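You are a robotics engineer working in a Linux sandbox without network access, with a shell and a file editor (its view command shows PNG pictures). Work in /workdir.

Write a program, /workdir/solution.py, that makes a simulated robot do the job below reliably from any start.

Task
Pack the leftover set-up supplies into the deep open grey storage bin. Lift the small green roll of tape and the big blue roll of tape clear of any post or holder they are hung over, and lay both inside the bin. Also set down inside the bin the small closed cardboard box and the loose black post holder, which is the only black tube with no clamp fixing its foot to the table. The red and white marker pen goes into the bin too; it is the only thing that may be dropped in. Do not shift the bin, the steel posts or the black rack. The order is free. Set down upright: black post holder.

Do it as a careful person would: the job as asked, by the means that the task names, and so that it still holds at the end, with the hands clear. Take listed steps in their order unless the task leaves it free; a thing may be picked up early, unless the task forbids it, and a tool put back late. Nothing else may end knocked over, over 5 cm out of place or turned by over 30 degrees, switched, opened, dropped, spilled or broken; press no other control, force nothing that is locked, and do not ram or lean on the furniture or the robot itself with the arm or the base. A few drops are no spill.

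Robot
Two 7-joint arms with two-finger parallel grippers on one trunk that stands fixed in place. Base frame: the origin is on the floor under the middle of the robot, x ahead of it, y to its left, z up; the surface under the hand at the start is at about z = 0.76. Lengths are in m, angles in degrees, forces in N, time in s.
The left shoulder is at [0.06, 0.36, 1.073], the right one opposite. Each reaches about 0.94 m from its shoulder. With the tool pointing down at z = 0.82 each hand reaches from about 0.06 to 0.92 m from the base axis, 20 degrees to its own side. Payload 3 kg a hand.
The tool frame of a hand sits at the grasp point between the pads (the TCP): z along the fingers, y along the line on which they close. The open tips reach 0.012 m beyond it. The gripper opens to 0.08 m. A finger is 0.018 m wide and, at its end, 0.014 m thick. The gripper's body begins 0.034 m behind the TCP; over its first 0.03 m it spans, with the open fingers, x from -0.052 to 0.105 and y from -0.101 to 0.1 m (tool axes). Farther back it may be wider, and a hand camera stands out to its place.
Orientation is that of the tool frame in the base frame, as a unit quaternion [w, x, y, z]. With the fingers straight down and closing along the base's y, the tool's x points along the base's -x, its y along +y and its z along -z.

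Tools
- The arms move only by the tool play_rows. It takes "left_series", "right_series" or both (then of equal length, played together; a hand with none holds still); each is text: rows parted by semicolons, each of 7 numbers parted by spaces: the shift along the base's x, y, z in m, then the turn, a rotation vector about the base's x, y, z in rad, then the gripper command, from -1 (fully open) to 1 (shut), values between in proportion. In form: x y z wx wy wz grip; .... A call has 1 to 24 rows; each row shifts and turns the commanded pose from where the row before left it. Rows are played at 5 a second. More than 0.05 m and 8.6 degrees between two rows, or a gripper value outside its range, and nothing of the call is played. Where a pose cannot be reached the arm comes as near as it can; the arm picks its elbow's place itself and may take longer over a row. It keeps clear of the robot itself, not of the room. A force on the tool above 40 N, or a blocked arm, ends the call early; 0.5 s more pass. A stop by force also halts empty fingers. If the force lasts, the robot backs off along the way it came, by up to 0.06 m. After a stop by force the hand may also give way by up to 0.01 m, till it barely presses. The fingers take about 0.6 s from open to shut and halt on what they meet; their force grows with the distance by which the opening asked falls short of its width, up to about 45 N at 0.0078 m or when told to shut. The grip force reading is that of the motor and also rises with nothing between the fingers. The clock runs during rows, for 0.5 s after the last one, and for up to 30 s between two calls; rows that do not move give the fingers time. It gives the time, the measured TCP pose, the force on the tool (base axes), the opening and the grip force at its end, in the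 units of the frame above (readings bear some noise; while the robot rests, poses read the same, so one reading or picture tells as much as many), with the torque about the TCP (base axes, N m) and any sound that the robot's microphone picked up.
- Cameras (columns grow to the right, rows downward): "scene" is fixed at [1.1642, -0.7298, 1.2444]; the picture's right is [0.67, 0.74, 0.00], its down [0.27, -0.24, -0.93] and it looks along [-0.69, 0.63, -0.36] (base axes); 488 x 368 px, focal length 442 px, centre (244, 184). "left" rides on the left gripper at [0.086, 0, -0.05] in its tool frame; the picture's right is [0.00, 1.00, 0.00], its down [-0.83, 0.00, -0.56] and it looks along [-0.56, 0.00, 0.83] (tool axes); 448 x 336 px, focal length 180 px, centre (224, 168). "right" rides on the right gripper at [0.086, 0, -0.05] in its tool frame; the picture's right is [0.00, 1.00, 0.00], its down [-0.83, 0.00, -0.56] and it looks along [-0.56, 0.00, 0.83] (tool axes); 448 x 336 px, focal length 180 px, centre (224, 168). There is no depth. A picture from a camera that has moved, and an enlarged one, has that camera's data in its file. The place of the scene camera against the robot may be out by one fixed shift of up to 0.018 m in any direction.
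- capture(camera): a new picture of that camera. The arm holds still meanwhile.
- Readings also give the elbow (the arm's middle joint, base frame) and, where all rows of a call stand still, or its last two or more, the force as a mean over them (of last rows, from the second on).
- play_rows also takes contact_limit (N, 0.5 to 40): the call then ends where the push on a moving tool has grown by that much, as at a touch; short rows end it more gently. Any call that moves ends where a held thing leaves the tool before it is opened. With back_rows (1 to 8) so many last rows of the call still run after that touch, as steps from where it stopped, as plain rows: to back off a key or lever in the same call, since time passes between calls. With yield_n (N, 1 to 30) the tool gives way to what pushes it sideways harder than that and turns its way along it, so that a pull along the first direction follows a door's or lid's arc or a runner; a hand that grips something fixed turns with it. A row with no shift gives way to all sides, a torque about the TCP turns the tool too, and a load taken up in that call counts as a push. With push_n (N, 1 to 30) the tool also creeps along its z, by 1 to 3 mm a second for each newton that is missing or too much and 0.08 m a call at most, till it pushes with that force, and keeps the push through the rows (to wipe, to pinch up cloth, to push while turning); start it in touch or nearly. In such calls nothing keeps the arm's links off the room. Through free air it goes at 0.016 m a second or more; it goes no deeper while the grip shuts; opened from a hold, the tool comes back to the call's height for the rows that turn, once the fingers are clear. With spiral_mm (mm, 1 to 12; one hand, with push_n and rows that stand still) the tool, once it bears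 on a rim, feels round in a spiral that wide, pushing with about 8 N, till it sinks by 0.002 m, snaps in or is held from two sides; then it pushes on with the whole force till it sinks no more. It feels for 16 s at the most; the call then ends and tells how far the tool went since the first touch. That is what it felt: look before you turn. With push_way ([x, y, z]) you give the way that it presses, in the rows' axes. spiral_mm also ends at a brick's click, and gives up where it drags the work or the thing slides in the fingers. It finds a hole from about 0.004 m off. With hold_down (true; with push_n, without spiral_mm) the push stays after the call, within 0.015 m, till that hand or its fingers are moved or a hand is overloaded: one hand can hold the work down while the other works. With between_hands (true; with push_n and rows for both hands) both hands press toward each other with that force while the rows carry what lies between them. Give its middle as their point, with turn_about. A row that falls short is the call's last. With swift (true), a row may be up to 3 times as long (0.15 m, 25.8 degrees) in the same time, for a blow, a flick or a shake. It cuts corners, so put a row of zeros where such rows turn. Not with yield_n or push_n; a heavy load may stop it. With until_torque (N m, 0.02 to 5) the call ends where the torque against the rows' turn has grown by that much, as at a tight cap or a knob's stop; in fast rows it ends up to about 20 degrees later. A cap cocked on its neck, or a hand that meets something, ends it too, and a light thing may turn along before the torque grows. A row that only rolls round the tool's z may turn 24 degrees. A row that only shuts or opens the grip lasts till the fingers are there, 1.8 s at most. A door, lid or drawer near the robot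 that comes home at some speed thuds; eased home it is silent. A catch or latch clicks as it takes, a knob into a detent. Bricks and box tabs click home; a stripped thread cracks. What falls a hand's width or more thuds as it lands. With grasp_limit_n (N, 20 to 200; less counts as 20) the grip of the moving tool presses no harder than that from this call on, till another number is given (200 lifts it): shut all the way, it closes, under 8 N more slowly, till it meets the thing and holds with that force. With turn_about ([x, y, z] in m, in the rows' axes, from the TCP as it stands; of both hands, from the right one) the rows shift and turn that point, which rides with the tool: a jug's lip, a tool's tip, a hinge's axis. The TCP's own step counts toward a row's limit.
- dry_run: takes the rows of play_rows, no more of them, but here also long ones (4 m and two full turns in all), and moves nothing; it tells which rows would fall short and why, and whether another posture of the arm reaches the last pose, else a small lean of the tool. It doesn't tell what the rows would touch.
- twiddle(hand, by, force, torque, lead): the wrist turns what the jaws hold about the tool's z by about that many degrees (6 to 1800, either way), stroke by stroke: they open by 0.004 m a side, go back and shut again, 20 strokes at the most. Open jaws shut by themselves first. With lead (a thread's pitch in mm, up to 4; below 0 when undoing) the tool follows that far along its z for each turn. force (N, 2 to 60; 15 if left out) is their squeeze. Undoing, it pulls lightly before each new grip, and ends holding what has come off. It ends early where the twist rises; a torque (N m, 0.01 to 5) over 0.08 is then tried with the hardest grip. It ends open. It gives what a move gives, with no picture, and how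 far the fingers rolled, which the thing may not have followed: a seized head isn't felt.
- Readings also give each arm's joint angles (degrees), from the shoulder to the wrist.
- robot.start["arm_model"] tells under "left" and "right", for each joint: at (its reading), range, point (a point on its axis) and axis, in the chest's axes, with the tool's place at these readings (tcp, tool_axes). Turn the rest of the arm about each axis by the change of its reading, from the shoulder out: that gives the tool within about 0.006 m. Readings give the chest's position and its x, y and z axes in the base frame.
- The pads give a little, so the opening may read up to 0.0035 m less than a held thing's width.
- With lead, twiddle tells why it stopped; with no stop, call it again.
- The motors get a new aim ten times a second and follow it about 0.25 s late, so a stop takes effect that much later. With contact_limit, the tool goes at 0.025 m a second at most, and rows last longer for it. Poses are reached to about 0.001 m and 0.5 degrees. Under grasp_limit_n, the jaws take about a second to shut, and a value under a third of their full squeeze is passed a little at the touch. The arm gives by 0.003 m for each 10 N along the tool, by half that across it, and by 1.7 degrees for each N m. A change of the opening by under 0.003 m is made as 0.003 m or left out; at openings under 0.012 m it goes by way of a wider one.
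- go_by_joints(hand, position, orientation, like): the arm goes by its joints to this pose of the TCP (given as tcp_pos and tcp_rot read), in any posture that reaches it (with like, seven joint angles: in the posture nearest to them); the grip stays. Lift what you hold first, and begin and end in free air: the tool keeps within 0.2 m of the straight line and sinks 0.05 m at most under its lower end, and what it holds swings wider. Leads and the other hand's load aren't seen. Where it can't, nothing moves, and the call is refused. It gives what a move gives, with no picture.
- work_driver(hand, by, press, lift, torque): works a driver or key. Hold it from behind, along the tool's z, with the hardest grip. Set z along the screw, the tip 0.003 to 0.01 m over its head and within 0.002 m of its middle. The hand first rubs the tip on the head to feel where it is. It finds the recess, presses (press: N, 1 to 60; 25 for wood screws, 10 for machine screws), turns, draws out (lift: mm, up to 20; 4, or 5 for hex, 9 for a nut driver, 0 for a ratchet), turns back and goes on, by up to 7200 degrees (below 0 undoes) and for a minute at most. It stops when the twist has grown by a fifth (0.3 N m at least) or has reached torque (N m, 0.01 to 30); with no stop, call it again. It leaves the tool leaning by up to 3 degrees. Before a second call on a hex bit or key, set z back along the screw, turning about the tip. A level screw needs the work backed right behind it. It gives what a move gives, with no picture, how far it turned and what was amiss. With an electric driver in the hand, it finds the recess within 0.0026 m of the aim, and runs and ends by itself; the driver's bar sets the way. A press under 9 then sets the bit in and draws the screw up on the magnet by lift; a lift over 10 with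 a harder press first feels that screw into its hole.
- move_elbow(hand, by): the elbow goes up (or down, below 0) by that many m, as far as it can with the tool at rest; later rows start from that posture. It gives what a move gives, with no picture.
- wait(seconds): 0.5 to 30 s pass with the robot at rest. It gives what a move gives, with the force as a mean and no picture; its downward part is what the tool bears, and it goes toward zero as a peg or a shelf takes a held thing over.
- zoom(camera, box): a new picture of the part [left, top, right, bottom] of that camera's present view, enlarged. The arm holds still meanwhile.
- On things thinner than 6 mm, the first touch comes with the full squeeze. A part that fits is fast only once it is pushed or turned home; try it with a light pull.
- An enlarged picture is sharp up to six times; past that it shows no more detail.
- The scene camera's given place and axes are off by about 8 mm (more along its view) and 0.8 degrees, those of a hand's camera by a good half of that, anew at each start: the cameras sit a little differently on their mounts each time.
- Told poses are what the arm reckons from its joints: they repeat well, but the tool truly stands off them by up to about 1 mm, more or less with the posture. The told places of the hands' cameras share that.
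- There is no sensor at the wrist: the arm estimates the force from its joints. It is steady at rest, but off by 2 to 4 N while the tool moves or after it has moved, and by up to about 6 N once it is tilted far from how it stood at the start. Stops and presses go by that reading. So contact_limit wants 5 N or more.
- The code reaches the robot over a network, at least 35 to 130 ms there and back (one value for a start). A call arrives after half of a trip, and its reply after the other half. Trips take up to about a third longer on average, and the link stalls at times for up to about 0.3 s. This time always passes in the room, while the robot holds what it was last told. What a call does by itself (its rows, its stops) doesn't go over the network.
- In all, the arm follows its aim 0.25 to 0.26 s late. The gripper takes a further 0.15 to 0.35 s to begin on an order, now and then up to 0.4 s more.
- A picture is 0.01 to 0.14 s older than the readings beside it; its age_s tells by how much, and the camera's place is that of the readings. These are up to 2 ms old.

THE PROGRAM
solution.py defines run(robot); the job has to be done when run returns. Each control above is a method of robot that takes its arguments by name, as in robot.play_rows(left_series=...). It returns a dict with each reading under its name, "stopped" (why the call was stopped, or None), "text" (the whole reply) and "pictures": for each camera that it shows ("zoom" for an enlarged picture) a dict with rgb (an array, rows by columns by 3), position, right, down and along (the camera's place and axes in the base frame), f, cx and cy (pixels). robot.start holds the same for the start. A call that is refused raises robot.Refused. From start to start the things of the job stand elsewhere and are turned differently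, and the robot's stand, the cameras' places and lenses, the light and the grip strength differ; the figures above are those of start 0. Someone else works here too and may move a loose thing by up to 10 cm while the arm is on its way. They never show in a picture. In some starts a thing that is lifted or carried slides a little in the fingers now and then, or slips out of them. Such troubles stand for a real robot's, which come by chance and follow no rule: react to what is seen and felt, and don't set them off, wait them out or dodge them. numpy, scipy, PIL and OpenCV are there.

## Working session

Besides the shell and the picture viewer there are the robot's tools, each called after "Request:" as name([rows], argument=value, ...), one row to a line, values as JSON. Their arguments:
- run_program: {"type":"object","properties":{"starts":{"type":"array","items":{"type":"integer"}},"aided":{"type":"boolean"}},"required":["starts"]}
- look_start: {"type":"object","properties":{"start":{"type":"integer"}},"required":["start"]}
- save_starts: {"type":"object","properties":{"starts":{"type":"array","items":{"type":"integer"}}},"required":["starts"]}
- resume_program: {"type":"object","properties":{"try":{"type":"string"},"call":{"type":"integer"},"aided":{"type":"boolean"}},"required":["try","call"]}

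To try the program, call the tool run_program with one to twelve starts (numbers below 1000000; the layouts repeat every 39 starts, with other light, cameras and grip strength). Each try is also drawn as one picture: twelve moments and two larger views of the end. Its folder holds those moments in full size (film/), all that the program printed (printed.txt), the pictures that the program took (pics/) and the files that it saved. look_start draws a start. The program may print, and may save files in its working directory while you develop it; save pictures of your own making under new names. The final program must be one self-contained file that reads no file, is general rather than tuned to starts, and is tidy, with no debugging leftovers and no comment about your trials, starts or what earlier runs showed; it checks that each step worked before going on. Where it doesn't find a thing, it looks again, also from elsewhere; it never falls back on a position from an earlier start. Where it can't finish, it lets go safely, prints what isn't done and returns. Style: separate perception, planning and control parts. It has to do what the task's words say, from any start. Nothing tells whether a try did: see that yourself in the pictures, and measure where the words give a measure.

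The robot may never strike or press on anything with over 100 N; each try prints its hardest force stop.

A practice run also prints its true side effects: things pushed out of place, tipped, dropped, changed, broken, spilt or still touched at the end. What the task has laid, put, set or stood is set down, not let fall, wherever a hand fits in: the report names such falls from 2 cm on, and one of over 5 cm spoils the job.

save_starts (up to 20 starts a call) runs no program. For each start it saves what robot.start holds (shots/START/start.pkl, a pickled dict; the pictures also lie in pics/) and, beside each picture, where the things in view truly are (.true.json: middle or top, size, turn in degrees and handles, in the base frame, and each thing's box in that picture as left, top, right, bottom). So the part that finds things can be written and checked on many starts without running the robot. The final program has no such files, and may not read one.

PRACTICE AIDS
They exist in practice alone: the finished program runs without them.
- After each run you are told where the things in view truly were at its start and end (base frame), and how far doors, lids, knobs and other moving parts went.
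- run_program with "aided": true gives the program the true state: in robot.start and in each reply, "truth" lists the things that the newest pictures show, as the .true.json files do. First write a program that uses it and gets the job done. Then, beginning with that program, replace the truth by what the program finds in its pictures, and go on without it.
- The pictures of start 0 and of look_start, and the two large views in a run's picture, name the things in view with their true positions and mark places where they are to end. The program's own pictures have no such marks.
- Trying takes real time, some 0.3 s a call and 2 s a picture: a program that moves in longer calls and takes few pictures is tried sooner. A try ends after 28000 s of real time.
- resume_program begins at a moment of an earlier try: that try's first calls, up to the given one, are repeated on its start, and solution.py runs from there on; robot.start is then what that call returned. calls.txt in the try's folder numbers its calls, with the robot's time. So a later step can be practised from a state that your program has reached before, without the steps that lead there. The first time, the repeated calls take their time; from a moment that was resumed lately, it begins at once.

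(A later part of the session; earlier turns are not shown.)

Request:
run_program(starts=[119,122,123,124,126,127,128,129], aided=true)

```text
start 119: the program ran to its end; ended at 749 s after 373 calls; force stops 0; side effects: deck holder tipped; picture: runs/020_start119/film.png
truly, at the start (base frame, m): masking tape middle [0.67, 0.133, 0.772], turned -90.0 degrees; parts bin top [0.624, -0.08, 0.764], turned 28.0 degrees; short screw box middle [0.729, -0.347, 0.785], turned 152.0 degrees; insulating tape middle [0.81, 0.335, 0.784], turned -90.0 degrees; tall post holder middle [0.665, 0.15, 0.795], turned -90.0 degrees; marker pen middle [0.556, 0.289, 0.769], turned 77.0 degrees; parts bin middle [0.624, -0.08, 0.822], turned 28.0 degrees; upper mirror knob middle [0.817, 0.118, 0.862], turned to 0.0 degrees (shut 0.0, open 120.0); lower mirror knob middle [0.841, 0.142, 0.828], turned to 0.0 degrees (shut 0.0, open 120.0); short optical post middle [0.81, 0.29, 0.791], turned -90.0 degrees; long optical post middle [0.81, 0.329, 0.803], turned -90.0 degrees; beam shutter middle [0.86, -0.342, 0.865], slid to 0.0 (shut 0.0, open 0.025); waveplate lever middle [0.864, -0.079, 0.854], turned to -0.0 degrees (shut 0.0, open 46.0); post rack middle [0.81, 0.27, 0.773], turned -90.0 degrees; filter wheel middle [0.884, -0.268, 0.845], turned to 0.0 degrees (shut 0.0, open 270.0)
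truly, at the end (base frame, m): masking tape middle [0.67, 0.133, 0.772], turned -90.0 degrees; parts bin top [0.624, -0.08, 0.764], turned 28.0 degrees; short screw box middle [0.729, -0.347, 0.785], turned 152.0 degrees; insulating tape middle [0.81, 0.335, 0.784], turned -90.0 degrees; tall post holder middle [0.685, 0.267, 0.777], turned 100.0 degrees; marker pen middle [0.556, 0.289, 0.769], turned 77.0 degrees; parts bin middle [0.624, -0.08, 0.822], turned 28.0 degrees
truly, parts that move: upper mirror knob turns from 0 (shut) to 120 (open) degrees: 0 at the start, 0 to 0 on the way, 0 at the end; lower mirror knob turns from 0 (shut) to 120 (open) degrees: 0 at the start, 0 to 0 on the way, 0 at the end; beam shutter slides from 0 (shut) to 25 (open) mm: 0 at the start, 0 to 0 on the way, 0 at the end; waveplate lever turns from 0 (shut) to 46 (open) degrees: -0 at the start, -0 to -0 on the way, -0 at the end; filter wheel turns from 0 (shut) to 270 (open) degrees: 0 at the start, 0 to 0 on the way, 0 at the end
post holder: forced: the held thing left the tool
post holder: it cannot be set down there as it is held
post holder: it cannot be set down there as it is held
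post holder: the fingers did not close on it
post holder: the hand met something on its way down
post holder: the fingers did not close on it
post holder: the fingers did not close on it
post holder: the fingers did not close on it
post holder: the fingers did not close on it
post holder: the fingers did not close on it
post holder: the fingers did not close on it
post holder: the fingers did not close on it
post holder: the fingers did not close on it
Not done: green tape, post holder, blue tape, box, marker pen

start 122: the program ran to its end; ended at 515 s after 263 calls; force stops 0; side effects: none; picture: runs/020_start122/film.png
truly, at the start (base frame, m): masking tape middle [0.62, 0.133, 0.772], turned -90.0 degrees; parts bin top [0.609, -0.143, 0.764], turned -175.0 degrees; short screw box middle [0.57, -0.392, 0.785], turned -169.0 degrees; insulating tape middle [0.76, 0.335, 0.784], turned -90.0 degrees; tall post holder middle [0.615, 0.15, 0.795], turned -90.0 degrees; marker pen middle [0.573, 0.311, 0.769], turned -76.0 degrees; parts bin middle [0.609, -0.143, 0.822], turned -175.0 degrees; upper mirror knob middle [0.767, 0.118, 0.862], turned to 0.0 degrees (shut 0.0, open 120.0); waveplate lever middle [0.814, -0.079, 0.854], turned to -0.0 degrees (shut 0.0, open 46.0); beam shutter middle [0.81, -0.342, 0.865], slid to 0.0 (shut 0.0, open 0.025); filter wheel middle [0.834, -0.268, 0.845], turned to 0.0 degrees (shut 0.0, open 270.0)
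truly, at the end (base frame, m): masking tape middle [0.622, 0.136, 0.772], turned -89.0 degrees; parts bin top [0.609, -0.143, 0.764], turned -175.0 degrees; short screw box middle [0.57, -0.392, 0.785], turned -169.0 degrees; insulating tape middle [0.76, 0.335, 0.784], turned -90.0 degrees; tall post holder middle [0.559, -0.074, 0.799], turned 96.0 degrees; marker pen middle [0.573, 0.311, 0.769], turned -76.0 degrees; parts bin middle [0.609, -0.143, 0.823], turned -175.0 degrees
truly, parts that move: upper mirror knob turns from 0 (shut) to 120 (open) degrees: 0 at the start, 0 to 0 on the way, 0 at the end; waveplate lever turns from 0 (shut) to 46 (open) degrees: -0 at the start, -0 to -0 on the way, -0 at the end; beam shutter slides from 0 (shut) to 25 (open) mm: 0 at the start, 0 to 0 on the way, 0 at the end; filter wheel turns from 0 (shut) to 270 (open) degrees: 0 at the start, 0 to 0 on the way, 0 at the end; lower mirror knob turns from 0 (shut) to 120 (open) degrees: 0 at the start, 0 to 0 on the way, 0 at the end; laser key switch turns from 0 (shut) to 90 (open) degrees: 0 at the start, 0 to 0 on the way, 0 at the end
post holder: forced: the held thing left the tool
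post holder: it cannot be set down there as it is held
post holder: stopped (right hand): the arm was blocked (forearm on something outside); the commanded pose is now the measured one
post holder: it cannot be set down there as it is held
post holder: it cannot be set down there as it is held
post holder: stopped (right hand): the arm was blocked (forearm on something outside); the commanded pose is now the measured one
post holder: it cannot be set down there as it is held
post holder: it cannot be set down there as it is held
Not done: green tape, blue tape, box, marker pen

start 123: the program ran to its end; ended at 1089 s after 514 calls; force stops 1, the hardest at 79 N; side effects: none; picture: runs/020_start123/film.png
truly, at the start (base frame, m): masking tape middle [0.62, 0.133, 0.772], turned -90.0 degrees; parts bin top [0.565, -0.082, 0.764], turned -88.0 degrees; short screw box middle [0.523, -0.415, 0.785], turned -129.0 degrees; insulating tape middle [0.76, 0.335, 0.784], turned -90.0 degrees; tall post holder middle [0.615, 0.15, 0.795], turned -90.0 degrees; marker pen middle [0.661, 0.266, 0.769], turned 47.0 degrees; parts bin middle [0.565, -0.082, 0.822], turned -88.0 degrees; upper mirror knob middle [0.767, 0.118, 0.862], turned to 0.0 degrees (shut 0.0, open 120.0); lower mirror knob middle [0.791, 0.142, 0.828], turned to 0.0 degrees (shut 0.0, open 120.0); hex key middle [0.735, -0.19, 0.762], turned -90.0 degrees; waveplate lever middle [0.814, -0.079, 0.854], turned to -0.0 degrees (shut 0.0, open 46.0); beam shutter middle [0.81, -0.342, 0.865], slid to 0.0 (shut 0.0, open 0.025); long optical post middle [0.76, 0.329, 0.803], turned -90.0 degrees; short optical post middle [0.76, 0.29, 0.791], turned -90.0 degrees; filter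 wheel middle [0.834, -0.268, 0.845], turned to 0.0 degrees (shut 0.0, open 270.0); cured mirror middle [0.733, -0.05, 0.768], turned -98.0 degrees
truly, at the end (base frame, m): masking tape middle [0.62, 0.133, 0.772], turned -90.0 degrees; parts bin top [0.565, -0.082, 0.764], turned -88.0 degrees; short screw box middle [0.522, -0.416, 0.785], turned -129.0 degrees; insulating tape middle [0.76, 0.335, 0.784], turned -90.0 degrees; tall post holder middle [0.497, -0.036, 0.799], turned -68.0 degrees; marker pen middle [0.661, 0.266, 0.769], turned 47.0 degrees; parts bin middle [0.565, -0.082, 0.823], turned -88.0 degrees
truly, parts that move: upper mirror knob turns from 0 (shut) to 120 (open) degrees: 0 at the start, 0 to 0 on the way, 0 at the end; lower mirror knob turns from 0 (shut) to 120 (open) degrees: 0 at the start, 0 to 0 on the way, 0 at the end; waveplate lever turns from 0 (shut) to 46 (open) degrees: -0 at the start, -0 to -0 on the way, -0 at the end; beam shutter slides from 0 (shut) to 25 (open) mm: 0 at the start, 0 to 0 on the way, 0 at the end; filter wheel turns from 0 (shut) to 270 (open) degrees: 0 at the start, 0 to 0 on the way, 0 at the end; pump laser shutter slides from 0 (shut) to 40 (open) mm: 40 at the start, 40 to 40 on the way, 40 at the end
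post holder: forced: the held thing left the tool
post holder: it cannot be set down there as it is held
post holder: it cannot be set down there as it is held
post holder: it cannot be set down there as it is held
post holder: it cannot be set down there as it is held
post holder: it is no longer where it was
post holder: the fingers did not close on it
post holder: it is no longer where it was
post holder: the fingers did not close on it
post holder: it cannot be set down there as it is held
post holder: it cannot be set down there as it is held
post holder: it cannot be set down there as it is held
Not done: green tape, blue tape, box, marker pen

start 124: the program ran to its end; ended at 384 s after 184 calls; force stops 0; side effects: deck holder tipped; deck holder was dropped, not set down; picture: runs/020_start124/film.png
truly, at the start (base frame, m): masking tape middle [0.57, 0.183, 0.772], turned -90.0 degrees; parts bin top [0.507, -0.043, 0.764], turned -112.0 degrees; short screw box middle [0.538, -0.358, 0.785], turned -90.0 degrees; insulating tape middle [0.71, 0.385, 0.784], turned -90.0 degrees; tall post holder middle [0.566, 0.2, 0.795], turned -90.0 degrees; marker pen middle [0.435, 0.583, 0.769], turned 53.0 degrees; parts bin middle [0.507, -0.043, 0.822], turned -112.0 degrees; upper mirror knob middle [0.717, 0.168, 0.862], turned to 0.0 degrees (shut 0.0, open 120.0); beam shutter middle [0.76, -0.292, 0.865], slid to 0.0 (shut 0.0, open 0.025); waveplate lever middle [0.764, -0.029, 0.854], turned to -0.0 degrees (shut 0.0, open 46.0); filter wheel middle [0.784, -0.218, 0.845], turned to 0.0 degrees (shut 0.0, open 270.0); hex key middle [0.685, -0.14, 0.762], turned -90.0 degrees
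truly, at the end (base frame, m): masking tape middle [0.57, 0.183, 0.772], turned -90.0 degrees; parts bin top [0.507, -0.044, 0.764], turned -112.0 degrees; short screw box middle [0.538, -0.358, 0.785], turned -90.0 degrees; insulating tape middle [0.71, 0.385, 0.784], turned -90.0 degrees; tall post holder middle [0.504, 0.076, 0.774], turned 47.0 degrees; marker pen middle [0.435, 0.583, 0.769], turned 53.0 degrees; parts bin middle [0.507, -0.044, 0.823], turned -112.0 degrees
truly, parts that move: upper mirror knob turns from 0 (shut) to 120 (open) degrees: 0 at the start, 0 to 0 on the way, 0 at the end; beam shutter slides from 0 (shut) to 25 (open) mm: 0 at the start, 0 to 0 on the way, 0 at the end; waveplate lever turns from 0 (shut) to 46 (open) degrees: -0 at the start, -0 to -0 on the way, -0 at the end; filter wheel turns from 0 (shut) to 270 (open) degrees: 0 at the start, 0 to 0 on the way, 0 at the end; lower mirror knob turns from 0 (shut) to 120 (open) degrees: 0 at the start, 0 to 0 on the way, 0 at the end; laser key switch turns from 0 (shut) to 90 (open) degrees: 0 at the start, 0 to 0 on the way, 0 at the end; emission button slides from 0 (shut) to 4 (open) mm: -0 at the start, -0 to -0 on the way, -0 at the end; pump laser shutter slides from 0 (shut) to 40 (open) mm: 40 at the start, 40 to 40 on the way, 40 at the end
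post holder: forced: the held thing left the tool
post holder: it is no longer where it was
post holder: it is no longer where it was
post holder: it is no longer where it was
Not done: green tape, post holder, blue tape, box, marker pen

start 126: the program ran to its end; ended at 198 s after 98 calls; force stops 0; side effects: deck holder was dropped, not set down; picture: runs/020_start126/film.png
truly, at the start (base frame, m): masking tape middle [0.62, 0.133, 0.772], turned -90.0 degrees; parts bin top [0.521, -0.064, 0.764], turned -7.0 degrees; short screw box middle [0.638, -0.42, 0.785], turned -88.0 degrees; insulating tape middle [0.76, 0.335, 0.784], turned -90.0 degrees; tall post holder middle [0.615, 0.15, 0.795], turned -90.0 degrees; marker pen middle [0.542, 0.381, 0.769], turned -147.0 degrees; parts bin middle [0.521, -0.064, 0.822], turned -7.0 degrees; long optical post middle [0.76, 0.329, 0.803], turned -90.0 degrees; short optical post middle [0.76, 0.29, 0.791], turned -90.0 degrees; upper mirror knob middle [0.767, 0.118, 0.862], turned to 0.0 degrees (shut 0.0, open 120.0); beam shutter middle [0.81, -0.342, 0.865], slid to 0.0 (shut 0.0, open 0.025); post rack middle [0.76, 0.27, 0.773], turned -90.0 degrees; filter wheel middle [0.834, -0.268, 0.845], turned to 0.0 degrees (shut 0.0, open 270.0); waveplate lever middle [0.814, -0.078, 0.854], turned to -0.0 degrees (shut 0.0, open 46.0); lower mirror knob middle [0.791, 0.142, 0.828], turned to 0.0 degrees (shut 0.0, open 120.0); lid middle [0.77, 0.56, 0.81], turned -90.0 degrees
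truly, at the end (base frame, m): masking tape middle [0.62, 0.133, 0.772], turned -90.0 degrees; parts bin top [0.521, -0.064, 0.764], turned -7.0 degrees; short screw box middle [0.638, -0.42, 0.785], turned -88.0 degrees; insulating tape middle [0.76, 0.335, 0.784], turned -90.0 degrees; tall post holder middle [0.57, 0.029, 0.799], turned -95.0 degrees; marker pen middle [0.542, 0.381, 0.769], turned -147.0 degrees; parts bin middle [0.521, -0.064, 0.823], turned -7.0 degrees
truly, parts that move: upper mirror knob turns from 0 (shut) to 120 (open) degrees: 0 at the start, 0 to 0 on the way, 0 at the end; beam shutter slides from 0 (shut) to 25 (open) mm: 0 at the start, 0 to 0 on the way, 0 at the end; filter wheel turns from 0 (shut) to 270 (open) degrees: 0 at the start, 0 to 0 on the way, 0 at the end; waveplate lever turns from 0 (shut) to 46 (open) degrees: -0 at the start, -0 to -0 on the way, -0 at the end; lower mirror knob turns from 0 (shut) to 120 (open) degrees: 0 at the start, 0 to 0 on the way, 0 at the end
post holder: forced: the held thing left the tool
Not done: green tape, post holder, blue tape, box, marker pen

start 127: the program ran to its end; ended at 770 s after 355 calls; force stops 0; side effects: none; picture: runs/020_start127/film.png
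truly, at the start (base frame, m): masking tape middle [0.62, 0.183, 0.772], turned -90.0 degrees; parts bin top [0.578, -0.107, 0.764], turned 17.0 degrees; short screw box middle [0.634, -0.309, 0.785], turned -70.0 degrees; insulating tape middle [0.76, 0.385, 0.784], turned -90.0 degrees; tall post holder middle [0.616, 0.2, 0.795], turned -90.0 degrees; marker pen middle [0.584, 0.492, 0.769], turned 8.0 degrees; parts bin middle [0.578, -0.107, 0.822], turned 17.0 degrees; beam shutter middle [0.81, -0.292, 0.865], slid to 0.0 (shut 0.0, open 0.025); waveplate lever middle [0.814, -0.029, 0.854], turned to -0.0 degrees (shut 0.0, open 46.0); hex key middle [0.735, -0.14, 0.762], turned -90.0 degrees; upper mirror knob middle [0.767, 0.168, 0.862], turned to 0.0 degrees (shut 0.0, open 120.0); filter wheel middle [0.834, -0.218, 0.845], turned to 0.0 degrees (shut 0.0, open 270.0); cured mirror middle [0.733, 0.0, 0.768], turned -98.0 degrees; long optical post middle [0.76, 0.379, 0.803], turned -90.0 degrees; lower mirror knob middle [0.791, 0.192, 0.828], turned to 0.0 degrees (shut 0.0, open 120.0); short optical post middle [0.76, 0.34, 0.791], turned -90.0 degrees
truly, at the end (base frame, m): masking tape middle [0.622, 0.183, 0.772], turned -90.0 degrees; parts bin top [0.578, -0.107, 0.764], turned 17.0 degrees; short screw box middle [0.634, -0.309, 0.785], turned -70.0 degrees; insulating tape middle [0.76, 0.385, 0.784], turned -90.0 degrees; tall post holder middle [0.646, -0.155, 0.799], turned 32.0 degrees; marker pen middle [0.584, 0.492, 0.769], turned 8.0 degrees; parts bin middle [0.578, -0.107, 0.823], turned 17.0 degrees
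truly, parts that move: beam shutter slides from 0 (shut) to 25 (open) mm: 0 at the start, 0 to 0 on the way, 0 at the end; waveplate lever turns from 0 (shut) to 46 (open) degrees: -0 at the start, -0 to -0 on the way, -0 at the end; upper mirror knob turns from 0 (shut) to 120 (open) degrees: 0 at the start, 0 to 0 on the way, 0 at the end; filter wheel turns from 0 (shut) to 270 (open) degrees: 0 at the start, 0 to 0 on the way, 0 at the end; lower mirror knob turns from 0 (shut) to 120 (open) degrees: 0 at the start, 0 to 0 on the way, 0 at the end
post holder: forced: the held thing left the tool
post holder: the fingers did not close on it
post holder: it is no longer where it was
post holder: it is no longer where it was
post holder: the fingers did not close on it
post holder: it is no longer where it was
post holder: the fingers did not close on it
post holder: it cannot be set down there as it is held
post holder: it cannot be set down there as it is held
solution.py:1277: UserWarning: Gimbal lock detected. Setting third angle to zero since it is not possible to uniquely determine all angles.
  return Placing(shape, pose, tool, width, terrain, hardship, lying)
post holder: it cannot be set down there as it is held
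Not done: green tape, blue tape, box, marker pen

start 128: the program ran to its end; ended at 471 s after 233 calls; force stops 0; side effects: none; picture: runs/020_start128/film.png
truly, at the start (base frame, m): masking tape middle [0.67, 0.083, 0.772], turned -90.0 degrees; parts bin top [0.602, -0.127, 0.764], turned 109.0 degrees; short screw box middle [0.589, -0.344, 0.785], turned 11.0 degrees; insulating tape middle [0.81, 0.285, 0.784], turned -90.0 degrees; tall post holder middle [0.665, 0.1, 0.795], turned -90.0 degrees; marker pen middle [0.57, 0.424, 0.769], turned -106.0 degrees; parts bin middle [0.602, -0.127, 0.822], turned 109.0 degrees; beam shutter middle [0.86, -0.392, 0.865], slid to 0.0 (shut 0.0, open 0.025); filter wheel middle [0.884, -0.318, 0.845], turned to 0.0 degrees (shut 0.0, open 270.0)
truly, at the end (base frame, m): masking tape middle [0.67, 0.083, 0.772], turned -90.0 degrees; parts bin top [0.602, -0.127, 0.764], turned 109.0 degrees; short screw box middle [0.589, -0.344, 0.785], turned 11.0 degrees; insulating tape middle [0.81, 0.285, 0.784], turned -90.0 degrees; tall post holder middle [0.647, -0.064, 0.799], turned -64.0 degrees; marker pen middle [0.57, 0.424, 0.769], turned -106.0 degrees; parts bin middle [0.602, -0.127, 0.823], turned 109.0 degrees
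truly, parts that move: beam shutter slides from 0 (shut) to 25 (open) mm: 0 at the start, 0 to 0 on the way, 0 at the end; filter wheel turns from 0 (shut) to 270 (open) degrees: 0 at the start, 0 to 0 on the way, 0 at the end; upper mirror knob turns from 0 (shut) to 120 (open) degrees: 0 at the start, 0 to 0 on the way, 0 at the end; lower mirror knob turns from 0 (shut) to 120 (open) degrees: 0 at the start, 0 to 0 on the way, 0 at the end; waveplate lever turns from 0 (shut) to 46 (open) degrees: -0 at the start, -0 to -0 on the way, -0 at the end
post holder: forced: the held thing left the tool
post holder: it cannot be set down there as it is held
post holder: it cannot be set down there as it is held
solution.py:1277: UserWarning: Gimbal lock detected. Setting third angle to zero since it is not possible to uniquely determine all angles.
  return Placing(shape, pose, tool, width, terrain, hardship, lying)
post holder: it cannot be set down there as it is held
Not done: green tape, blue tape, box, marker pen

start 129: the program ran to its end; ended at 310 s after 167 calls; force stops 0; side effects: none; picture: runs/020_start129/film.png
truly, at the start (base frame, m): masking tape middle [0.67, 0.133, 0.772], turned -90.0 degrees; parts bin top [0.646, -0.128, 0.764], turned -173.0 degrees; short screw box middle [0.75, -0.445, 0.785], turned 133.0 degrees; insulating tape middle [0.81, 0.335, 0.784], turned -90.0 degrees; tall post holder middle [0.665, 0.15, 0.795], turned -90.0 degrees; marker pen middle [0.64, 0.457, 0.769], turned 69.0 degrees; parts bin middle [0.646, -0.128, 0.822], turned -173.0 degrees; long optical post middle [0.81, 0.329, 0.803], turned -90.0 degrees; upper mirror knob middle [0.817, 0.118, 0.862], turned to 0.0 degrees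 (shut 0.0, open 120.0); short optical post middle [0.81, 0.29, 0.791], turned -90.0 degrees; post rack middle [0.81, 0.27, 0.773], turned -90.0 degrees; lower mirror knob middle [0.841, 0.142, 0.828], turned to 0.0 degrees (shut 0.0, open 120.0)
truly, at the end (base frame, m): masking tape middle [0.67, 0.133, 0.772], turned -90.0 degrees; parts bin top [0.646, -0.128, 0.764], turned -173.0 degrees; short screw box middle [0.75, -0.445, 0.785], turned 133.0 degrees; insulating tape middle [0.81, 0.335, 0.784], turned -90.0 degrees; tall post holder middle [0.593, -0.068, 0.799], turned -172.0 degrees; marker pen middle [0.64, 0.457, 0.769], turned 69.0 degrees; parts bin middle [0.646, -0.128, 0.823], turned -173.0 degrees
truly, parts that move: upper mirror knob turns from 0 (shut) to 120 (open) degrees: 0 at the start, 0 to 0 on the way, 0 at the end; lower mirror knob turns from 0 (shut) to 120 (open) degrees: 0 at the start, 0 to 0 on the way, 0 at the end; waveplate lever turns from 0 (shut) to 46 (open) degrees: -0 at the start, -0 to -0 on the way, -0 at the end; filter wheel turns from 0 (shut) to 270 (open) degrees: 0 at the start, 0 to 0 on the way, 0 at the end; beam shutter slides from 0 (shut) to 25 (open) mm: 0 at the start, 0 to 0 on the way, 0 at the end
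post holder: forced: the held thing left the tool
post holder: it cannot be set down there as it is held
Not done: green tape, blue tape, box, marker pen
```

```bash
cd /workdir/runs; for s in 119 123 124; do echo "=== $s"; grep -v "   search" 020_start$s/log.txt | cut -c1-175 | head -90; done
```

```text
=== 119
[ 41  83s  36c]    confirm bin [13, 14, 15] 1.37 err [-0.0, 0.3, 0.5] yaw 0.0 tilt 0/0
[ 53 101s  39c]    confirm post holder [16, 17, 18] 1.14 err [0.5, 0.2, 0.0] yaw -10.9 tilt 0/0
[ 53 101s  40c] PICK post holder left 0.8  [0.667, 0.15, 0.061] [79.0, 20.0, 0.0]
[ 60 118s  41c]    confirm post holder [19] 0.97 err [0.5, 0.6, 0.0] yaw -11.4 tilt 0/0
[ 62 122s  42c]    confirm post holder [20] 1.06 err [-9.8, 3.3, 0.0] yaw 167.2 tilt 0/0
[ 64 125s  42c]    shut 0.0388 32.1
[ 67 131s  42c] FORCED DROP post holder rise at [0.66, 0.152, 0.169] bin [0.141, 0.187]
[ 68 132s  42c] TEXT , 0.0, 1.0]] heard: thud [31.6, -33.3, -3.8, 107.3, -2.3, 105.8, 27.5]
[ 70 135s  42c] PRINT post holder: forced: the held thing left the tool
[ 80 149s  57c]    SEEK post holder [21, 22, 23] 0.91 [0.698, -0.06, 0.038] err [-16.4, -201.8, 7.3] yaw -145.0 tilt 70/90
[ 87 174s  58c]    confirm post holder [24, 25, 26] 0.59 err [-18.1, -202.7, 7.5] yaw -146.6 tilt 73/90
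[ 87 174s  75c]    SEEK post holder [24, 25, 26] 0.88 [0.709, 0.141, 0.038] err [-1.2, -2.6, 10.1] yaw -91.8 tilt 90/90
[ 87 174s  77c] PICK post holder left 33.2  [0.709, 0.141, 0.043] [-11.0, 5.0, 0.0]
[ 93 204s  77c]    confirm post holder [27] 0.94 err [2.0, -3.1, 5.7] yaw -92.6 tilt 88/90
[ 95 206s  77c]    confirm post holder [28] 1.04 err [1.0, -2.9, 9.2] yaw -92.4 tilt 88/90
[ 97 209s  77c]    shut 0.0243 32.1
[103 218s  78c]    in_hand post holder 29 1.03/1.04 moved [-3.5, 1.2, 2.7] [-0.0, -2.0, 0.0] gap 0.0243 err [2.1, -3.2, 7.2] yaw -91.6 tilt 88/90
[103 218s  78c] PLACE post holder inf
[103 218s  78c] PRINT post holder: it cannot be set down there as it is held
[104 220s  78c] PLACE table post holder inf
[104 220s  78c] PRINT post holder: it cannot be set down there as it is held
[105 221s  79c] PLACE lying table post holder 5.3 tool [0.219, 0.299, 0.025] [-0.0, 7.0, 0.0] rest [0.22, 0.3, 0.016] fall 0
[109 226s  79c]    in_hand post holder 30 0.96/0.98 moved [-0.9, 0.3, -0.2] [-0.0, -0.0, -0.0] gap 0.0243 err [4.7, -0.2, 7.3] yaw -90.3 tilt 90/92
[111 234s  79c] STOP play_rows stopped in row 14 (left hand): the force on the tool changed by as much as was asked; the commanded pose now l [-0.4, 1.9, 0.9]
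[111 234s  79c]    TOUCH off [0.6, -0.3, 11.7] F [-0.4, 1.9, 0.9] gap 0.0243
[114 241s  80c] PLACE lying table post holder 5.3 tool [0.221, 0.302, 0.025] [-150.0, 7.0, 0.0] rest [0.22, 0.3, 0.016] fall 0
[119 248s  80c]    in_hand post holder 31 0.85/0.83 moved [0.8, -1.6, -0.0] [-0.0, -0.0, 0.0] gap 0.0243 err [-4.6, 0.7, 7.7] yaw -90.3 tilt 90/91
[121 256s  80c] STOP play_rows stopped in row 14 (left hand): the force on the tool changed by as much as was asked; the commanded pose now l [-0.7, 0.8, 3.5]
[121 256s  80c]    TOUCH off [0.6, 0.1, 11.6] F [-0.7, 0.8, 3.5] gap 0.0243
[124 262s  81c] PLACE lying table post holder 5.4 tool [0.219, 0.301, 0.025] [-30.0, 7.0, 0.0] rest [0.22, 0.3, 0.016] fall 0
[129 269s  81c]    in_hand post holder 32 0.95/0.96 moved [-0.4, 1.0, 0.3] [0.0, -1.0, -0.0] gap 0.0243 err [3.3, -2.1, 7.0] yaw -91.3 tilt 89/91
[131 277s  81c] STOP play_rows stopped in row 14 (left hand): the force on the tool changed by as much as was asked; the commanded pose now l [-2.7, 1.5, 1.9]
[131 277s  81c]    TOUCH off [0.4, 0.4, 11.6] F [-2.7, 1.5, 1.9] gap 0.0243
[134 283s  82c] PLACE lying table post holder 5.7 tool [0.221, 0.301, 0.025] [180.0, 7.0, 1.0] rest [0.22, 0.3, 0.016] fall 0
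[139 291s  82c]    in_hand post holder 33 0.90/0.90 moved [-0.6, -1.3, 0.8] [0.0, -0.0, -1.0] gap 0.0243 err [-4.8, 2.5, 5.9] yaw -89.9 tilt 90/91
[141 298s  82c] STOP play_rows stopped in row 13 (left hand): the force on the tool changed by as much as was asked; the commanded pose now l [-2.4, -1.1, 1.5]
[141 298s  82c]    TOUCH off [0.7, -0.2, 11.2] F [-2.4, -1.1, 1.5] gap 0.0243
[154 318s  83c]    confirm post holder [34, 35, 36] 0.81 err [-0.1, 2.0, 3.1] yaw -89.5 tilt 90/79
[154 318s 101c]    SEEK post holder [34, 35, 36] 1.07 [0.678, 0.295, 0.022] err [4.5, -1.8, 6.7] yaw 87.6 tilt 84/79
[154 318s 105c] PICK post holder left 27.2  [0.681, 0.289, 0.027] [-154.0, 46.0, 0.0]
[161 354s 105c]    confirm post holder [37] 0.79 err [3.1, -2.3, 2.8] yaw 90.2 tilt 79/79
[163 357s 105c]    confirm post holder [38] 0.93 err [3.4, -2.1, 3.5] yaw 89.4 tilt 83/79
[165 360s 105c]    shut 0.0251 31.9
[166 361s 105c] PRINT post holder: the fingers did not close on it
[178 381s 106c]    confirm post holder [39, 40, 41] 1.08 err [4.3, -1.9, 7.6] yaw 90.5 tilt 84/79
[178 381s 109c] PICK post holder left 27.5  [0.671, 0.28, 0.029] [-155.0, 52.0, 0.0]
[182 393s 109c] STOP play_rows stopped in row 6 (left hand): the force on the tool changed by as much as was asked; the commanded pose now li [-3.6, -1.9, 1.7]
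[182 393s 109c]    TOUCH off [-0.7, 0.3, 73.8] F [-3.6, -1.9, 1.7] gap 0.06
[183 393s 109c]    confirm post holder [42] 0.82 err [3.6, -2.2, 3.5] yaw 89.4 tilt 85/79
[183 393s 109c] PRINT post holder: the hand met something on its way down
[195 412s 110c]    confirm post holder [43, 44, 45] 1.07 err [4.5, -2.3, 7.6] yaw 90.3 tilt 84/79
[195 412s 113c] PICK post holder left 28.0  [0.661, 0.274, 0.03] [-156.0, 52.0, 0.0]
[200 426s 114c]    confirm post holder [46] 0.99 err [3.0, -2.0, 4.1] yaw 91.8 tilt 82/79
[202 428s 114c]    confirm post holder [47] 0.99 err [3.1, -2.1, 4.4] yaw 92.1 tilt 78/79
[204 432s 114c]    shut 0.0251 32.2
[205 433s 114c] PRINT post holder: the fingers did not close on it
[217 453s 115c]    confirm post holder [48, 49, 50] 1.06 err [4.1, -1.7, 7.5] yaw 90.4 tilt 84/79
[217 453s 118c] PICK post holder left 27.4  [0.683, 0.282, 0.028] [-158.0, 46.0, 0.0]
[222 468s 119c]    confirm post holder [51] 0.76 err [2.2, -1.9, 3.7] yaw 90.8 tilt 80/79
[224 470s 119c]    confirm post holder [52] 0.91 err [2.7, -1.6, 4.2] yaw 92.5 tilt 76/79
[226 473s 119c]    shut 0.0251 32.3
[227 474s 119c] PRINT post holder: the fingers did not close on it
[239 495s 120c]    confirm post holder [53, 54, 55] 1.05 err [4.4, -2.7, 7.6] yaw 90.1 tilt 84/79
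[239 495s 123c] PICK post holder left 27.4  [0.685, 0.278, 0.028] [-159.0, 46.0, 0.0]
[244 509s 123c]    confirm post holder [56] 0.82 err [3.2, -2.6, 5.4] yaw 89.9 tilt 85/79
[246 511s 124c]    confirm post holder [57] 0.88 err [2.8, -2.6, 4.8] yaw 91.4 tilt 76/79
[248 514s 124c]    shut 0.0251 32.0
[249 515s 124c] PRINT post holder: the fingers did not close on it
[261 536s 125c]    confirm post holder [58, 59, 60] 1.06 err [4.8, -2.3, 7.2] yaw 88.7 tilt 84/79
[261 536s 128c] PICK post holder left 27.8  [0.674, 0.272, 0.029] [-161.0, 52.0, 0.0]
[266 551s 128c]    confirm post holder [61] 0.85 err [3.5, -2.3, 3.6] yaw 90.1 tilt 80/79
[268 553s 128c]    confirm post holder [62] 0.90 err [3.7, -2.1, 4.6] yaw 91.2 tilt 78/79
[270 556s 128c]    shut 0.0251 32.1
[271 557s 128c] PRINT post holder: the fingers did not close on it
[283 578s 129c]    confirm post holder [63, 64, 65] 1.07 err [4.3, -2.4, 7.0] yaw 89.1 tilt 84/79
[283 578s 133c] PICK post holder left 28.4  [0.663, 0.266, 0.03] [-162.0, 52.0, 0.0]
[288 593s 133c]    confirm post holder [66] 0.98 err [2.9, -2.0, 4.2] yaw 91.2 tilt 82/79
[290 595s 133c]    confirm post holder [67] 0.95 err [2.8, -2.2, 4.6] yaw 91.7 tilt 79/79
[292 598s 133c]    shut 0.0251 31.7
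[293 600s 133c] PRINT post holder: the fingers did not close on it
[305 621s 134c]    confirm post holder [68, 69, 70] 1.04 err [4.3, -3.3, 7.6] yaw 89.7 tilt 84/79
[305 621s 138c] PICK post holder left 27.7  [0.686, 0.271, 0.028] [-164.0, 46.0, 0.0]
[310 635s 138c]    confirm post holder [71] 0.84 err [3.1, -3.0, 5.3] yaw 89.2 tilt 85/79
[312 637s 138c]    confirm post holder [72] 0.89 err [3.1, -2.9, 4.4] yaw 89.2 tilt 84/79
[314 640s 138c]    shut 0.0251 31.9
[315 641s 138c] PRINT post holder: the fingers did not close on it
[328 663s 139c]    confirm post holder [73, 74, 75] 1.03 err [4.5, -3.4, 7.2] yaw 90.1 tilt 84/79
[328 663s 142c] PICK post holder left 28.1  [0.676, 0.266, 0.029] [-166.0, 52.0, 0.0]
[333 677s 142c]    confirm post holder [76] 0.88 err [3.0, -3.0, 3.2] yaw 90.6 tilt 80/79
[335 680s 142c]    confirm post holder [77] 0.91 err [2.8, -3.0, 4.2] yaw 90.4 tilt 78/79
=== 123
[ 44  84s  37c]    confirm bin [13, 14, 15] 1.40 err [-2.3, -0.6, 0.5] yaw 0.4 tilt 0/0
[ 53  98s  39c]    confirm post holder [16, 17, 18] 1.14 err [0.2, -1.6, 0.0] yaw -12.2 tilt 0/0
[ 53  98s  40c] PICK post holder left 1.0  [0.617, 0.148, 0.061] [-102.0, 12.0, 0.0]
[ 63 119s  41c]    confirm post holder [19] 1.07 err [-9.0, -7.5, 0.0] yaw -116.8 tilt 0/0
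[ 65 122s  42c]    confirm post holder [20] 1.11 err [-12.1, -3.0, 0.0] yaw -178.1 tilt 0/0
[ 67 126s  42c]    shut 0.0391 26.3
[ 70 132s  42c] FORCED DROP post holder rise at [0.61, 0.149, 0.151] bin [-0.23, 0.057]
[ 71 133s  42c] TEXT , 0.0, 1.0]] heard: thud [31.5, -33.3, -3.9, 107.2, -2.1, 106.0, 27.7]
[ 73 136s  42c] PRINT post holder: forced: the held thing left the tool
[ 88 158s  60c]    SEEK post holder [21, 22, 23] 0.94 [0.666, 0.135, 0.035] err [5.4, 2.5, -0.6] yaw 89.0 tilt 90/90
[ 95 185s  61c]    confirm post holder [24, 25, 26] 0.84 err [5.4, 2.8, -0.5] yaw 93.7 tilt 88/90
[ 95 185s  79c]    SEEK post holder [24, 25, 26] 0.96 [0.661, 0.136, 0.036] err [-0.6, -4.1, 7.8] yaw -90.5 tilt 90/90
[ 95 185s  82c] PICK post holder left 33.2  [0.661, 0.136, 0.041] [-12.0, 5.0, 0.0]
[105 223s  83c]    confirm post holder [27] 1.04 err [1.9, -7.2, 7.0] yaw -91.0 tilt 88/90
[107 225s  83c]    confirm post holder [28] 0.95 err [2.6, -6.4, 8.0] yaw -91.6 tilt 88/90
[109 228s  83c]    shut 0.0246 25.6
[115 237s  84c]    in_hand post holder 29 0.88/0.85 moved [-2.9, -2.0, -1.7] [4.0, -3.0, -2.0] gap 0.0246 err [1.4, -6.2, 9.4] yaw -91.1 tilt 87/90
[115 237s  84c] PLACE post holder inf
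[115 237s  84c] PRINT post holder: it cannot be set down there as it is held
[116 239s  84c] PLACE table post holder inf
[116 239s  84c] PRINT post holder: it cannot be set down there as it is held
[117 241s  84c] PLACE lying table post holder 5.9 tool [0.18, -0.041, 0.02] [-90.0, 6.0, -0.0] rest [0.18, -0.04, 0.016] fall 0
[122 248s  85c]    in_hand post holder 30 0.92/0.90 moved [-2.3, -0.3, 0.4] [2.0, -0.0, 0.0] gap 0.0246 err [-3.8, 3.7, 8.0] yaw -90.1 tilt 90/91
[124 256s  85c] STOP play_rows stopped in row 13 (left hand): the force on the tool changed by as much as was asked; the commanded pose now l [-0.7, 0.2, 0.9]
[124 256s  85c]    TOUCH off [0.5, 0.2, 13.6] F [-0.7, 0.2, 0.9] gap 0.0246
[127 262s  85c] PLACE lying table post holder 6.3 tool [0.18, -0.019, 0.02] [-90.0, 6.0, -0.0] rest [0.18, -0.02, 0.016] fall -0
[131 266s  86c]    in_hand post holder 31 0.94/0.94 moved [-1.1, 0.3, 0.2] [0.0, -1.0, -0.0] gap 0.0246 err [-4.0, 3.1, 8.1] yaw -90.8 tilt 89/91
[133 274s  86c] STOP play_rows stopped in row 13 (left hand): the force on the tool changed by as much as was asked; the commanded pose now l [0.3, -0.4, 1.5]
[133 274s  86c]    TOUCH off [1.0, -0.2, 12.9] F [0.3, -0.4, 1.5] gap 0.0246
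[136 280s  86c] PLACE lying table post holder 6.4 tool [-0.141, -0.04, 0.021] [-0.0, 7.0, -0.0] rest [-0.14, -0.04, 0.016] fall 0
[141 287s  87c]    in_hand post holder 32 1.02/1.03 moved [-1.2, -0.5, -0.1] [-4.0, -1.0, 0.0] gap 0.0246 err [-5.5, -4.5, 7.2] yaw -90.4 tilt 89/91
[143 295s  87c] STOP play_rows stopped in row 14 (left hand): the force on the tool changed by as much as was asked; the commanded pose now l [-0.1, -0.1, 0.0]
[143 295s  87c]    TOUCH off [0.4, -0.3, 12.7] F [-0.1, -0.1, 0.0] gap 0.0246
[146 301s  87c] PLACE lying table post holder 6.8 tool [-0.162, -0.039, 0.021] [-0.0, 7.0, -0.0] rest [-0.16, -0.04, 0.016] fall 0
[150 306s  88c]    in_hand post holder 33 1.00/1.00 moved [-0.6, -0.4, 0.2] [-1.0, -1.0, 0.0] gap 0.0246 err [-5.1, -4.2, 8.1] yaw -90.6 tilt 89/91
[152 314s  88c] STOP play_rows stopped in row 13 (left hand): the force on the tool changed by as much as was asked; the commanded pose now l [0.8, 1.3, -0.2]
[152 314s  88c]    TOUCH off [-0.7, 0.1, 12.5] F [0.8, 1.3, -0.2] gap 0.0246
[169 340s  89c]    confirm post holder [34, 35, 36] 0.73 err [-2.7, -1.2, 2.6] yaw -84.3 tilt 90/79
[169 340s 106c]    SEEK post holder [34, 35, 36] 0.99 [0.512, 0.079, 0.02] err [-7.1, -0.1, 2.7] yaw -90.3 tilt 78/79
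[169 340s 109c] PICK post holder left 33.2  [0.512, 0.079, 0.025] [-89.0, 5.0, 0.0]
[179 381s 110c]    confirm post holder [37] 1.05 err [-8.1, -3.2, 3.1] yaw -90.2 tilt 77/79
[181 384s 110c]    confirm post holder [38] 0.93 err [-7.9, -3.7, 3.4] yaw -90.8 tilt 77/79
[183 386s 110c]    shut 0.0253 26.5
[189 396s 111c]    in_hand post holder 39 1.05/1.05 moved [-3.3, -0.7, -0.9] [2.0, -1.0, 0.0] gap 0.0253 err [-7.9, -3.0, 3.4] yaw -90.4 tilt 77/79
[189 396s 111c] PLACE post holder inf
[189 396s 111c] PRINT post holder: it cannot be set down there as it is held
[190 398s 111c] PLACE table post holder inf
[190 398s 111c] PRINT post holder: it cannot be set down there as it is held
[191 399s 111c] PLACE lying table post holder 5.5 tool [0.181, -0.042, 0.02] [-90.0, 18.0, -0.0] rest [0.18, -0.04, 0.016] fall 0
[196 405s 112c]    in_hand post holder 40 0.98/0.97 moved [-1.1, 0.5, -0.4] [-1.0, -0.0, -1.0] gap 0.0253 err [-3.7, 5.6, 3.4] yaw -89.7 tilt 90/91
[198 413s 112c] STOP play_rows stopped in row 14 (left hand): the force on the tool changed by as much as was asked; the commanded pose now l [-0.1, 0.3, 0.3]
[198 413s 112c]    TOUCH off [0.7, 0.0, 10.6] F [-0.1, 0.3, 0.3] gap 0.0246
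[201 420s 112c] PLACE lying table post holder 5.5 tool [0.18, -0.021, 0.02] [-90.0, 18.0, -0.0] rest [0.18, -0.02, 0.016] fall -0
[205 423s 113c]    in_hand post holder 41 0.98/0.99 moved [-0.1, 0.2, -0.8] [4.0, -3.0, 1.0] gap 0.0246 err [-3.0, 6.1, 3.5] yaw -88.9 tilt 87/89
[207 431s 113c] STOP play_rows stopped in row 14 (left hand): the force on the tool changed by as much as was asked; the commanded pose now l [0.4, 0.6, -1.5]
[207 431s 113c]    TOUCH off [0.7, -0.4, 10.1] F [0.4, 0.6, -1.5] gap 0.0246
[210 438s 113c] PLACE lying table post holder 6.1 tool [0.2, 0.019, 0.02] [-120.0, 19.0, -0.0] rest [0.2, 0.02, 0.016] fall 0
[214 442s 114c]    in_hand post holder 42 1.04/1.04 moved [0.5, 0.3, -0.4] [4.0, -4.0, 2.0] gap 0.0246 err [1.2, 5.2, 3.1] yaw -90.1 tilt 86/87
[216 450s 114c] STOP play_rows stopped in row 14 (left hand): the force on the tool changed by as much as was asked; the commanded pose now l [0.3, 0.0, 0.4]
[216 450s 114c]    TOUCH off [0.1, -0.6, 10.5] F [0.3, 0.0, 0.4] gap 0.0246
[219 456s 114c] PLACE lying table post holder 6.0 tool [0.18, -0.001, 0.02] [-90.0, 22.0, -0.0] rest [0.18, 0.0, 0.016] fall 0
[223 461s 115c]    in_hand post holder 43 1.05/1.05 moved [-0.0, 0.0, -0.3] [-0.0, -2.0, -0.0] gap 0.0246 err [-2.1, 5.6, 3.7] yaw -90.2 tilt 88/89
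[225 469s 115c] STOP play_rows stopped in row 14 (left hand): the force on the tool changed by as much as was asked; the commanded pose now l [0.9, 0.3, 1.9]
[225 469s 115c]    TOUCH off [0.4, -0.2, 11.4] F [0.9, 0.3, 1.9] gap 0.0246
[243 497s 116c]    confirm post holder [44, 45, 46] 0.84 err [0.3, 6.1, -1.4] yaw -92.2 tilt 90/79
[243 497s 132c]    SEEK post holder [44, 45, 46] 0.95 [0.57, -0.259, 0.021] err [0.4, -4.7, 2.9] yaw 84.7 tilt 78/79
[243 497s 134c] PICK post holder left 30.3  [0.547, -0.268, 0.031] [3.0, -27.0, 0.0]
[254 536s 135c]    confirm post holder [47] 0.88 err [3.8, -5.5, 2.9] yaw 85.5 tilt 78/79
[256 539s 135c]    confirm post holder [48] 0.49 err [0.5, -4.2, 2.9] yaw 84.8 tilt 78/79
[256 539s 135c] PRINT post holder: it is no longer where it was
[272 564s 136c]    confirm post holder [49, 50, 51] 0.97 err [0.4, -4.7, 2.9] yaw 85.0 tilt 78/79
[272 564s 152c]    SEEK post holder [49, 50, 51] 0.96 [0.57, -0.259, 0.021] err [0.7, -4.9, 3.4] yaw 87.2 tilt 78/79
[272 564s 154c] PICK post holder left 30.6  [0.547, -0.268, 0.031] [-177.0, 20.0, 0.0]
[283 603s 154c]    confirm post holder [52] 0.95 err [-0.7, -4.7, 2.9] yaw 85.4 tilt 78/79
[285 605s 155c]    confirm post holder [53] 1.01 err [-1.1, -4.6, 2.9] yaw 85.6 tilt 78/79
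[287 608s 155c]    shut 0.0248 26.2
[288 610s 155c] PRINT post holder: the fingers did not close on it
[304 634s 156c]    confirm post holder [54, 55, 56] 0.95 err [0.4, -5.7, 2.9] yaw 85.1 tilt 78/79
[304 634s 172c]    SEEK post holder [54, 55, 56] 0.95 [0.571, -0.263, 0.021] err [1.6, -3.6, 8.2] yaw 104.0 tilt 78/79
[304 634s 175c] PICK post holder left 29.7  [0.547, -0.271, 0.031] [-0.0, -27.0, 0.0]
[315 672s 175c]    confirm post holder [57] 0.85 err [4.0, -6.4, 2.9] yaw 85.6 tilt 78/79
[317 674s 175c]    confirm post holder [58] 0.62 err [7.0, -5.0, 2.9] yaw 88.6 tilt 78/79
[317 674s 175c] PRINT post holder: it is no longer where it was
[333 699s 176c]    confirm post holder [59, 60, 61] 0.95 err [0.4, -5.4, 2.9] yaw 85.4 tilt 78/79
[333 699s 192c]    SEEK post holder [59, 60, 61] 0.96 [0.677, -0.118, 0.056] err [101.1, 145.2, 38.8] yaw -5.8 tilt 89/79
[333 699s 195c] PICK post holder left 30.1  [0.547, -0.271, 0.031] [-180.0, 33.0, 0.0]
[343 736s 196c]    confirm post holder [62] 0.92 err [-0.9, -5.4, 2.9] yaw 85.1 tilt 78/79
[345 738s 196c]    confirm post holder [63] 1.00 err [-0.7, -5.2, 2.9] yaw 85.6 tilt 78/79
[347 742s 196c]    shut 0.0251 26.2
[348 743s 196c] PRINT post holder: the fingers did not close on it
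=== 124
[ 47  87s  36c]    confirm bin [13, 14, 15] 1.42 err [-0.5, 0.6, 0.5] yaw -0.2 tilt 0/0
[ 56 100s  39c]    confirm post holder [16, 17, 18] 1.09 err [-1.2, -0.1, 0.0] yaw -12.5 tilt 0/0
[ 56 100s  40c] PICK post holder left 1.0  [0.566, 0.2, 0.061] [-102.0, 12.0, -0.0]
[ 66 119s  41c]    confirm post holder [19] 1.11 err [-8.4, -3.6, 0.0] yaw -118.6 tilt 0/0
[ 68 122s  42c]    confirm post holder [20] 1.11 err [-7.1, -4.9, 0.0] yaw -103.0 tilt 0/0
[ 70 125s  42c]    shut 0.0388 44.1
[ 75 133s  42c]    in_hand post holder 21 1.14/1.13 moved [-1.4, 0.6, 0.5] [0.0, 1.0, 0.0] gap 0.0388 err [-0.6, -1.0, -1.1] yaw -12.6 tilt 1/0
[ 75 133s  43c] PLACE post holder 1.0 tool [-0.046, -0.063, 0.066] [2.0, 12.0, 0.0] rest [-0.045, -0.07, 0.039] fall 0
[ 76 135s  43c] FORCED DROP post holder travel at [0.523, 0.137, 0.204] bin [-0.172, -0.053]
[ 77 136s  43c] TEXT .0001, 1.0]] heard: thud [31.7, -33.2, -4.0, 107.4, -2.1, 105.7, 27.6]
[ 79 139s  43c] PRINT post holder: forced: the held thing left the tool
[ 93 160s  60c]    SEEK post holder [22, 23, 24] 0.96 [0.5, 0.081, 0.014] err [-0.4, 1.3, 1.2] yaw 179.1 tilt 87/93
[ 93 160s  61c] PICK post holder left 36.3  [0.508, 0.09, 0.02] [-133.0, -27.0, 0.0]
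[103 198s  61c]    confirm post holder [25] 0.79 err [-1.3, -0.6, 1.2] yaw 179.3 tilt 87/93
[105 200s  61c]    confirm post holder [26] 0.16 err [-4.9, -4.4, 1.2] yaw 179.5 tilt 87/93
[105 200s  61c] PRINT post holder: it is no longer where it was
[120 223s  62c]    confirm post holder [27, 28, 29] 1.00 err [-0.3, 1.0, 1.2] yaw 179.4 tilt 87/93
[120 223s  63c] PICK post holder left 44.6 cramped [0.504, 0.085, 0.02] [-133.0, -27.0, 0.0]
[130 245s  63c]    confirm post holder [30] 0.82 err [-2.1, -0.4, 1.2] yaw 178.2 tilt 87/93
[132 248s  64c]    confirm post holder [31] 0.46 err [-2.3, -1.8, 1.2] yaw 178.5 tilt 87/93
[132 248s  64c] PRINT post holder: it is no longer where it was
[147 270s  65c]    confirm post holder [32, 33, 34] 0.98 err [-0.3, 0.5, 1.2] yaw 178.7 tilt 87/93
[147 270s  82c]    SEEK post holder [32, 33, 34] 0.99 [0.5, 0.08, 0.014] err [-0.2, 0.7, 1.2] yaw 178.8 tilt 87/93
[147 270s  82c] PICK post holder left 45.0 cramped [0.508, 0.089, 0.02] [-134.0, -27.0, 0.0]
[156 307s  82c]    confirm post holder [35] 0.77 err [-1.0, -0.4, 1.2] yaw 179.7 tilt 87/93
[158 310s  83c]    confirm post holder [36] 0.18 err [-4.4, -3.2, 1.2] yaw 178.8 tilt 87/93
[158 310s  83c] PRINT post holder: it is no longer where it was
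[173 334s  84c]    confirm post holder [37, 38, 39] 0.97 err [-0.2, 0.5, 1.2] yaw 178.3 tilt 87/93
[173 334s 101c]    SEEK post holder [37, 38, 39] 0.97 [0.5, 0.08, 0.014] err [-0.5, 0.4, 1.2] yaw 178.8 tilt 87/93
[173 334s 102c] PICK post holder None inf cramped
[181 362s 103c]    confirm post holder [40, 41, 42] 0.97 err [-0.6, 0.3, 1.2] yaw 178.3 tilt 87/93
[181 362s 119c]    SEEK post holder [40, 41, 42] 0.98 [0.499, 0.08, 0.014] err [-0.7, 0.3, 1.2] yaw 178.7 tilt 87/93
[181 362s 119c] PICK post holder None inf cramped
[184 384s 119c] PRINT Not done: green tape, post holder, blue tape, box, marker pen
[184 384s 119c] end
```

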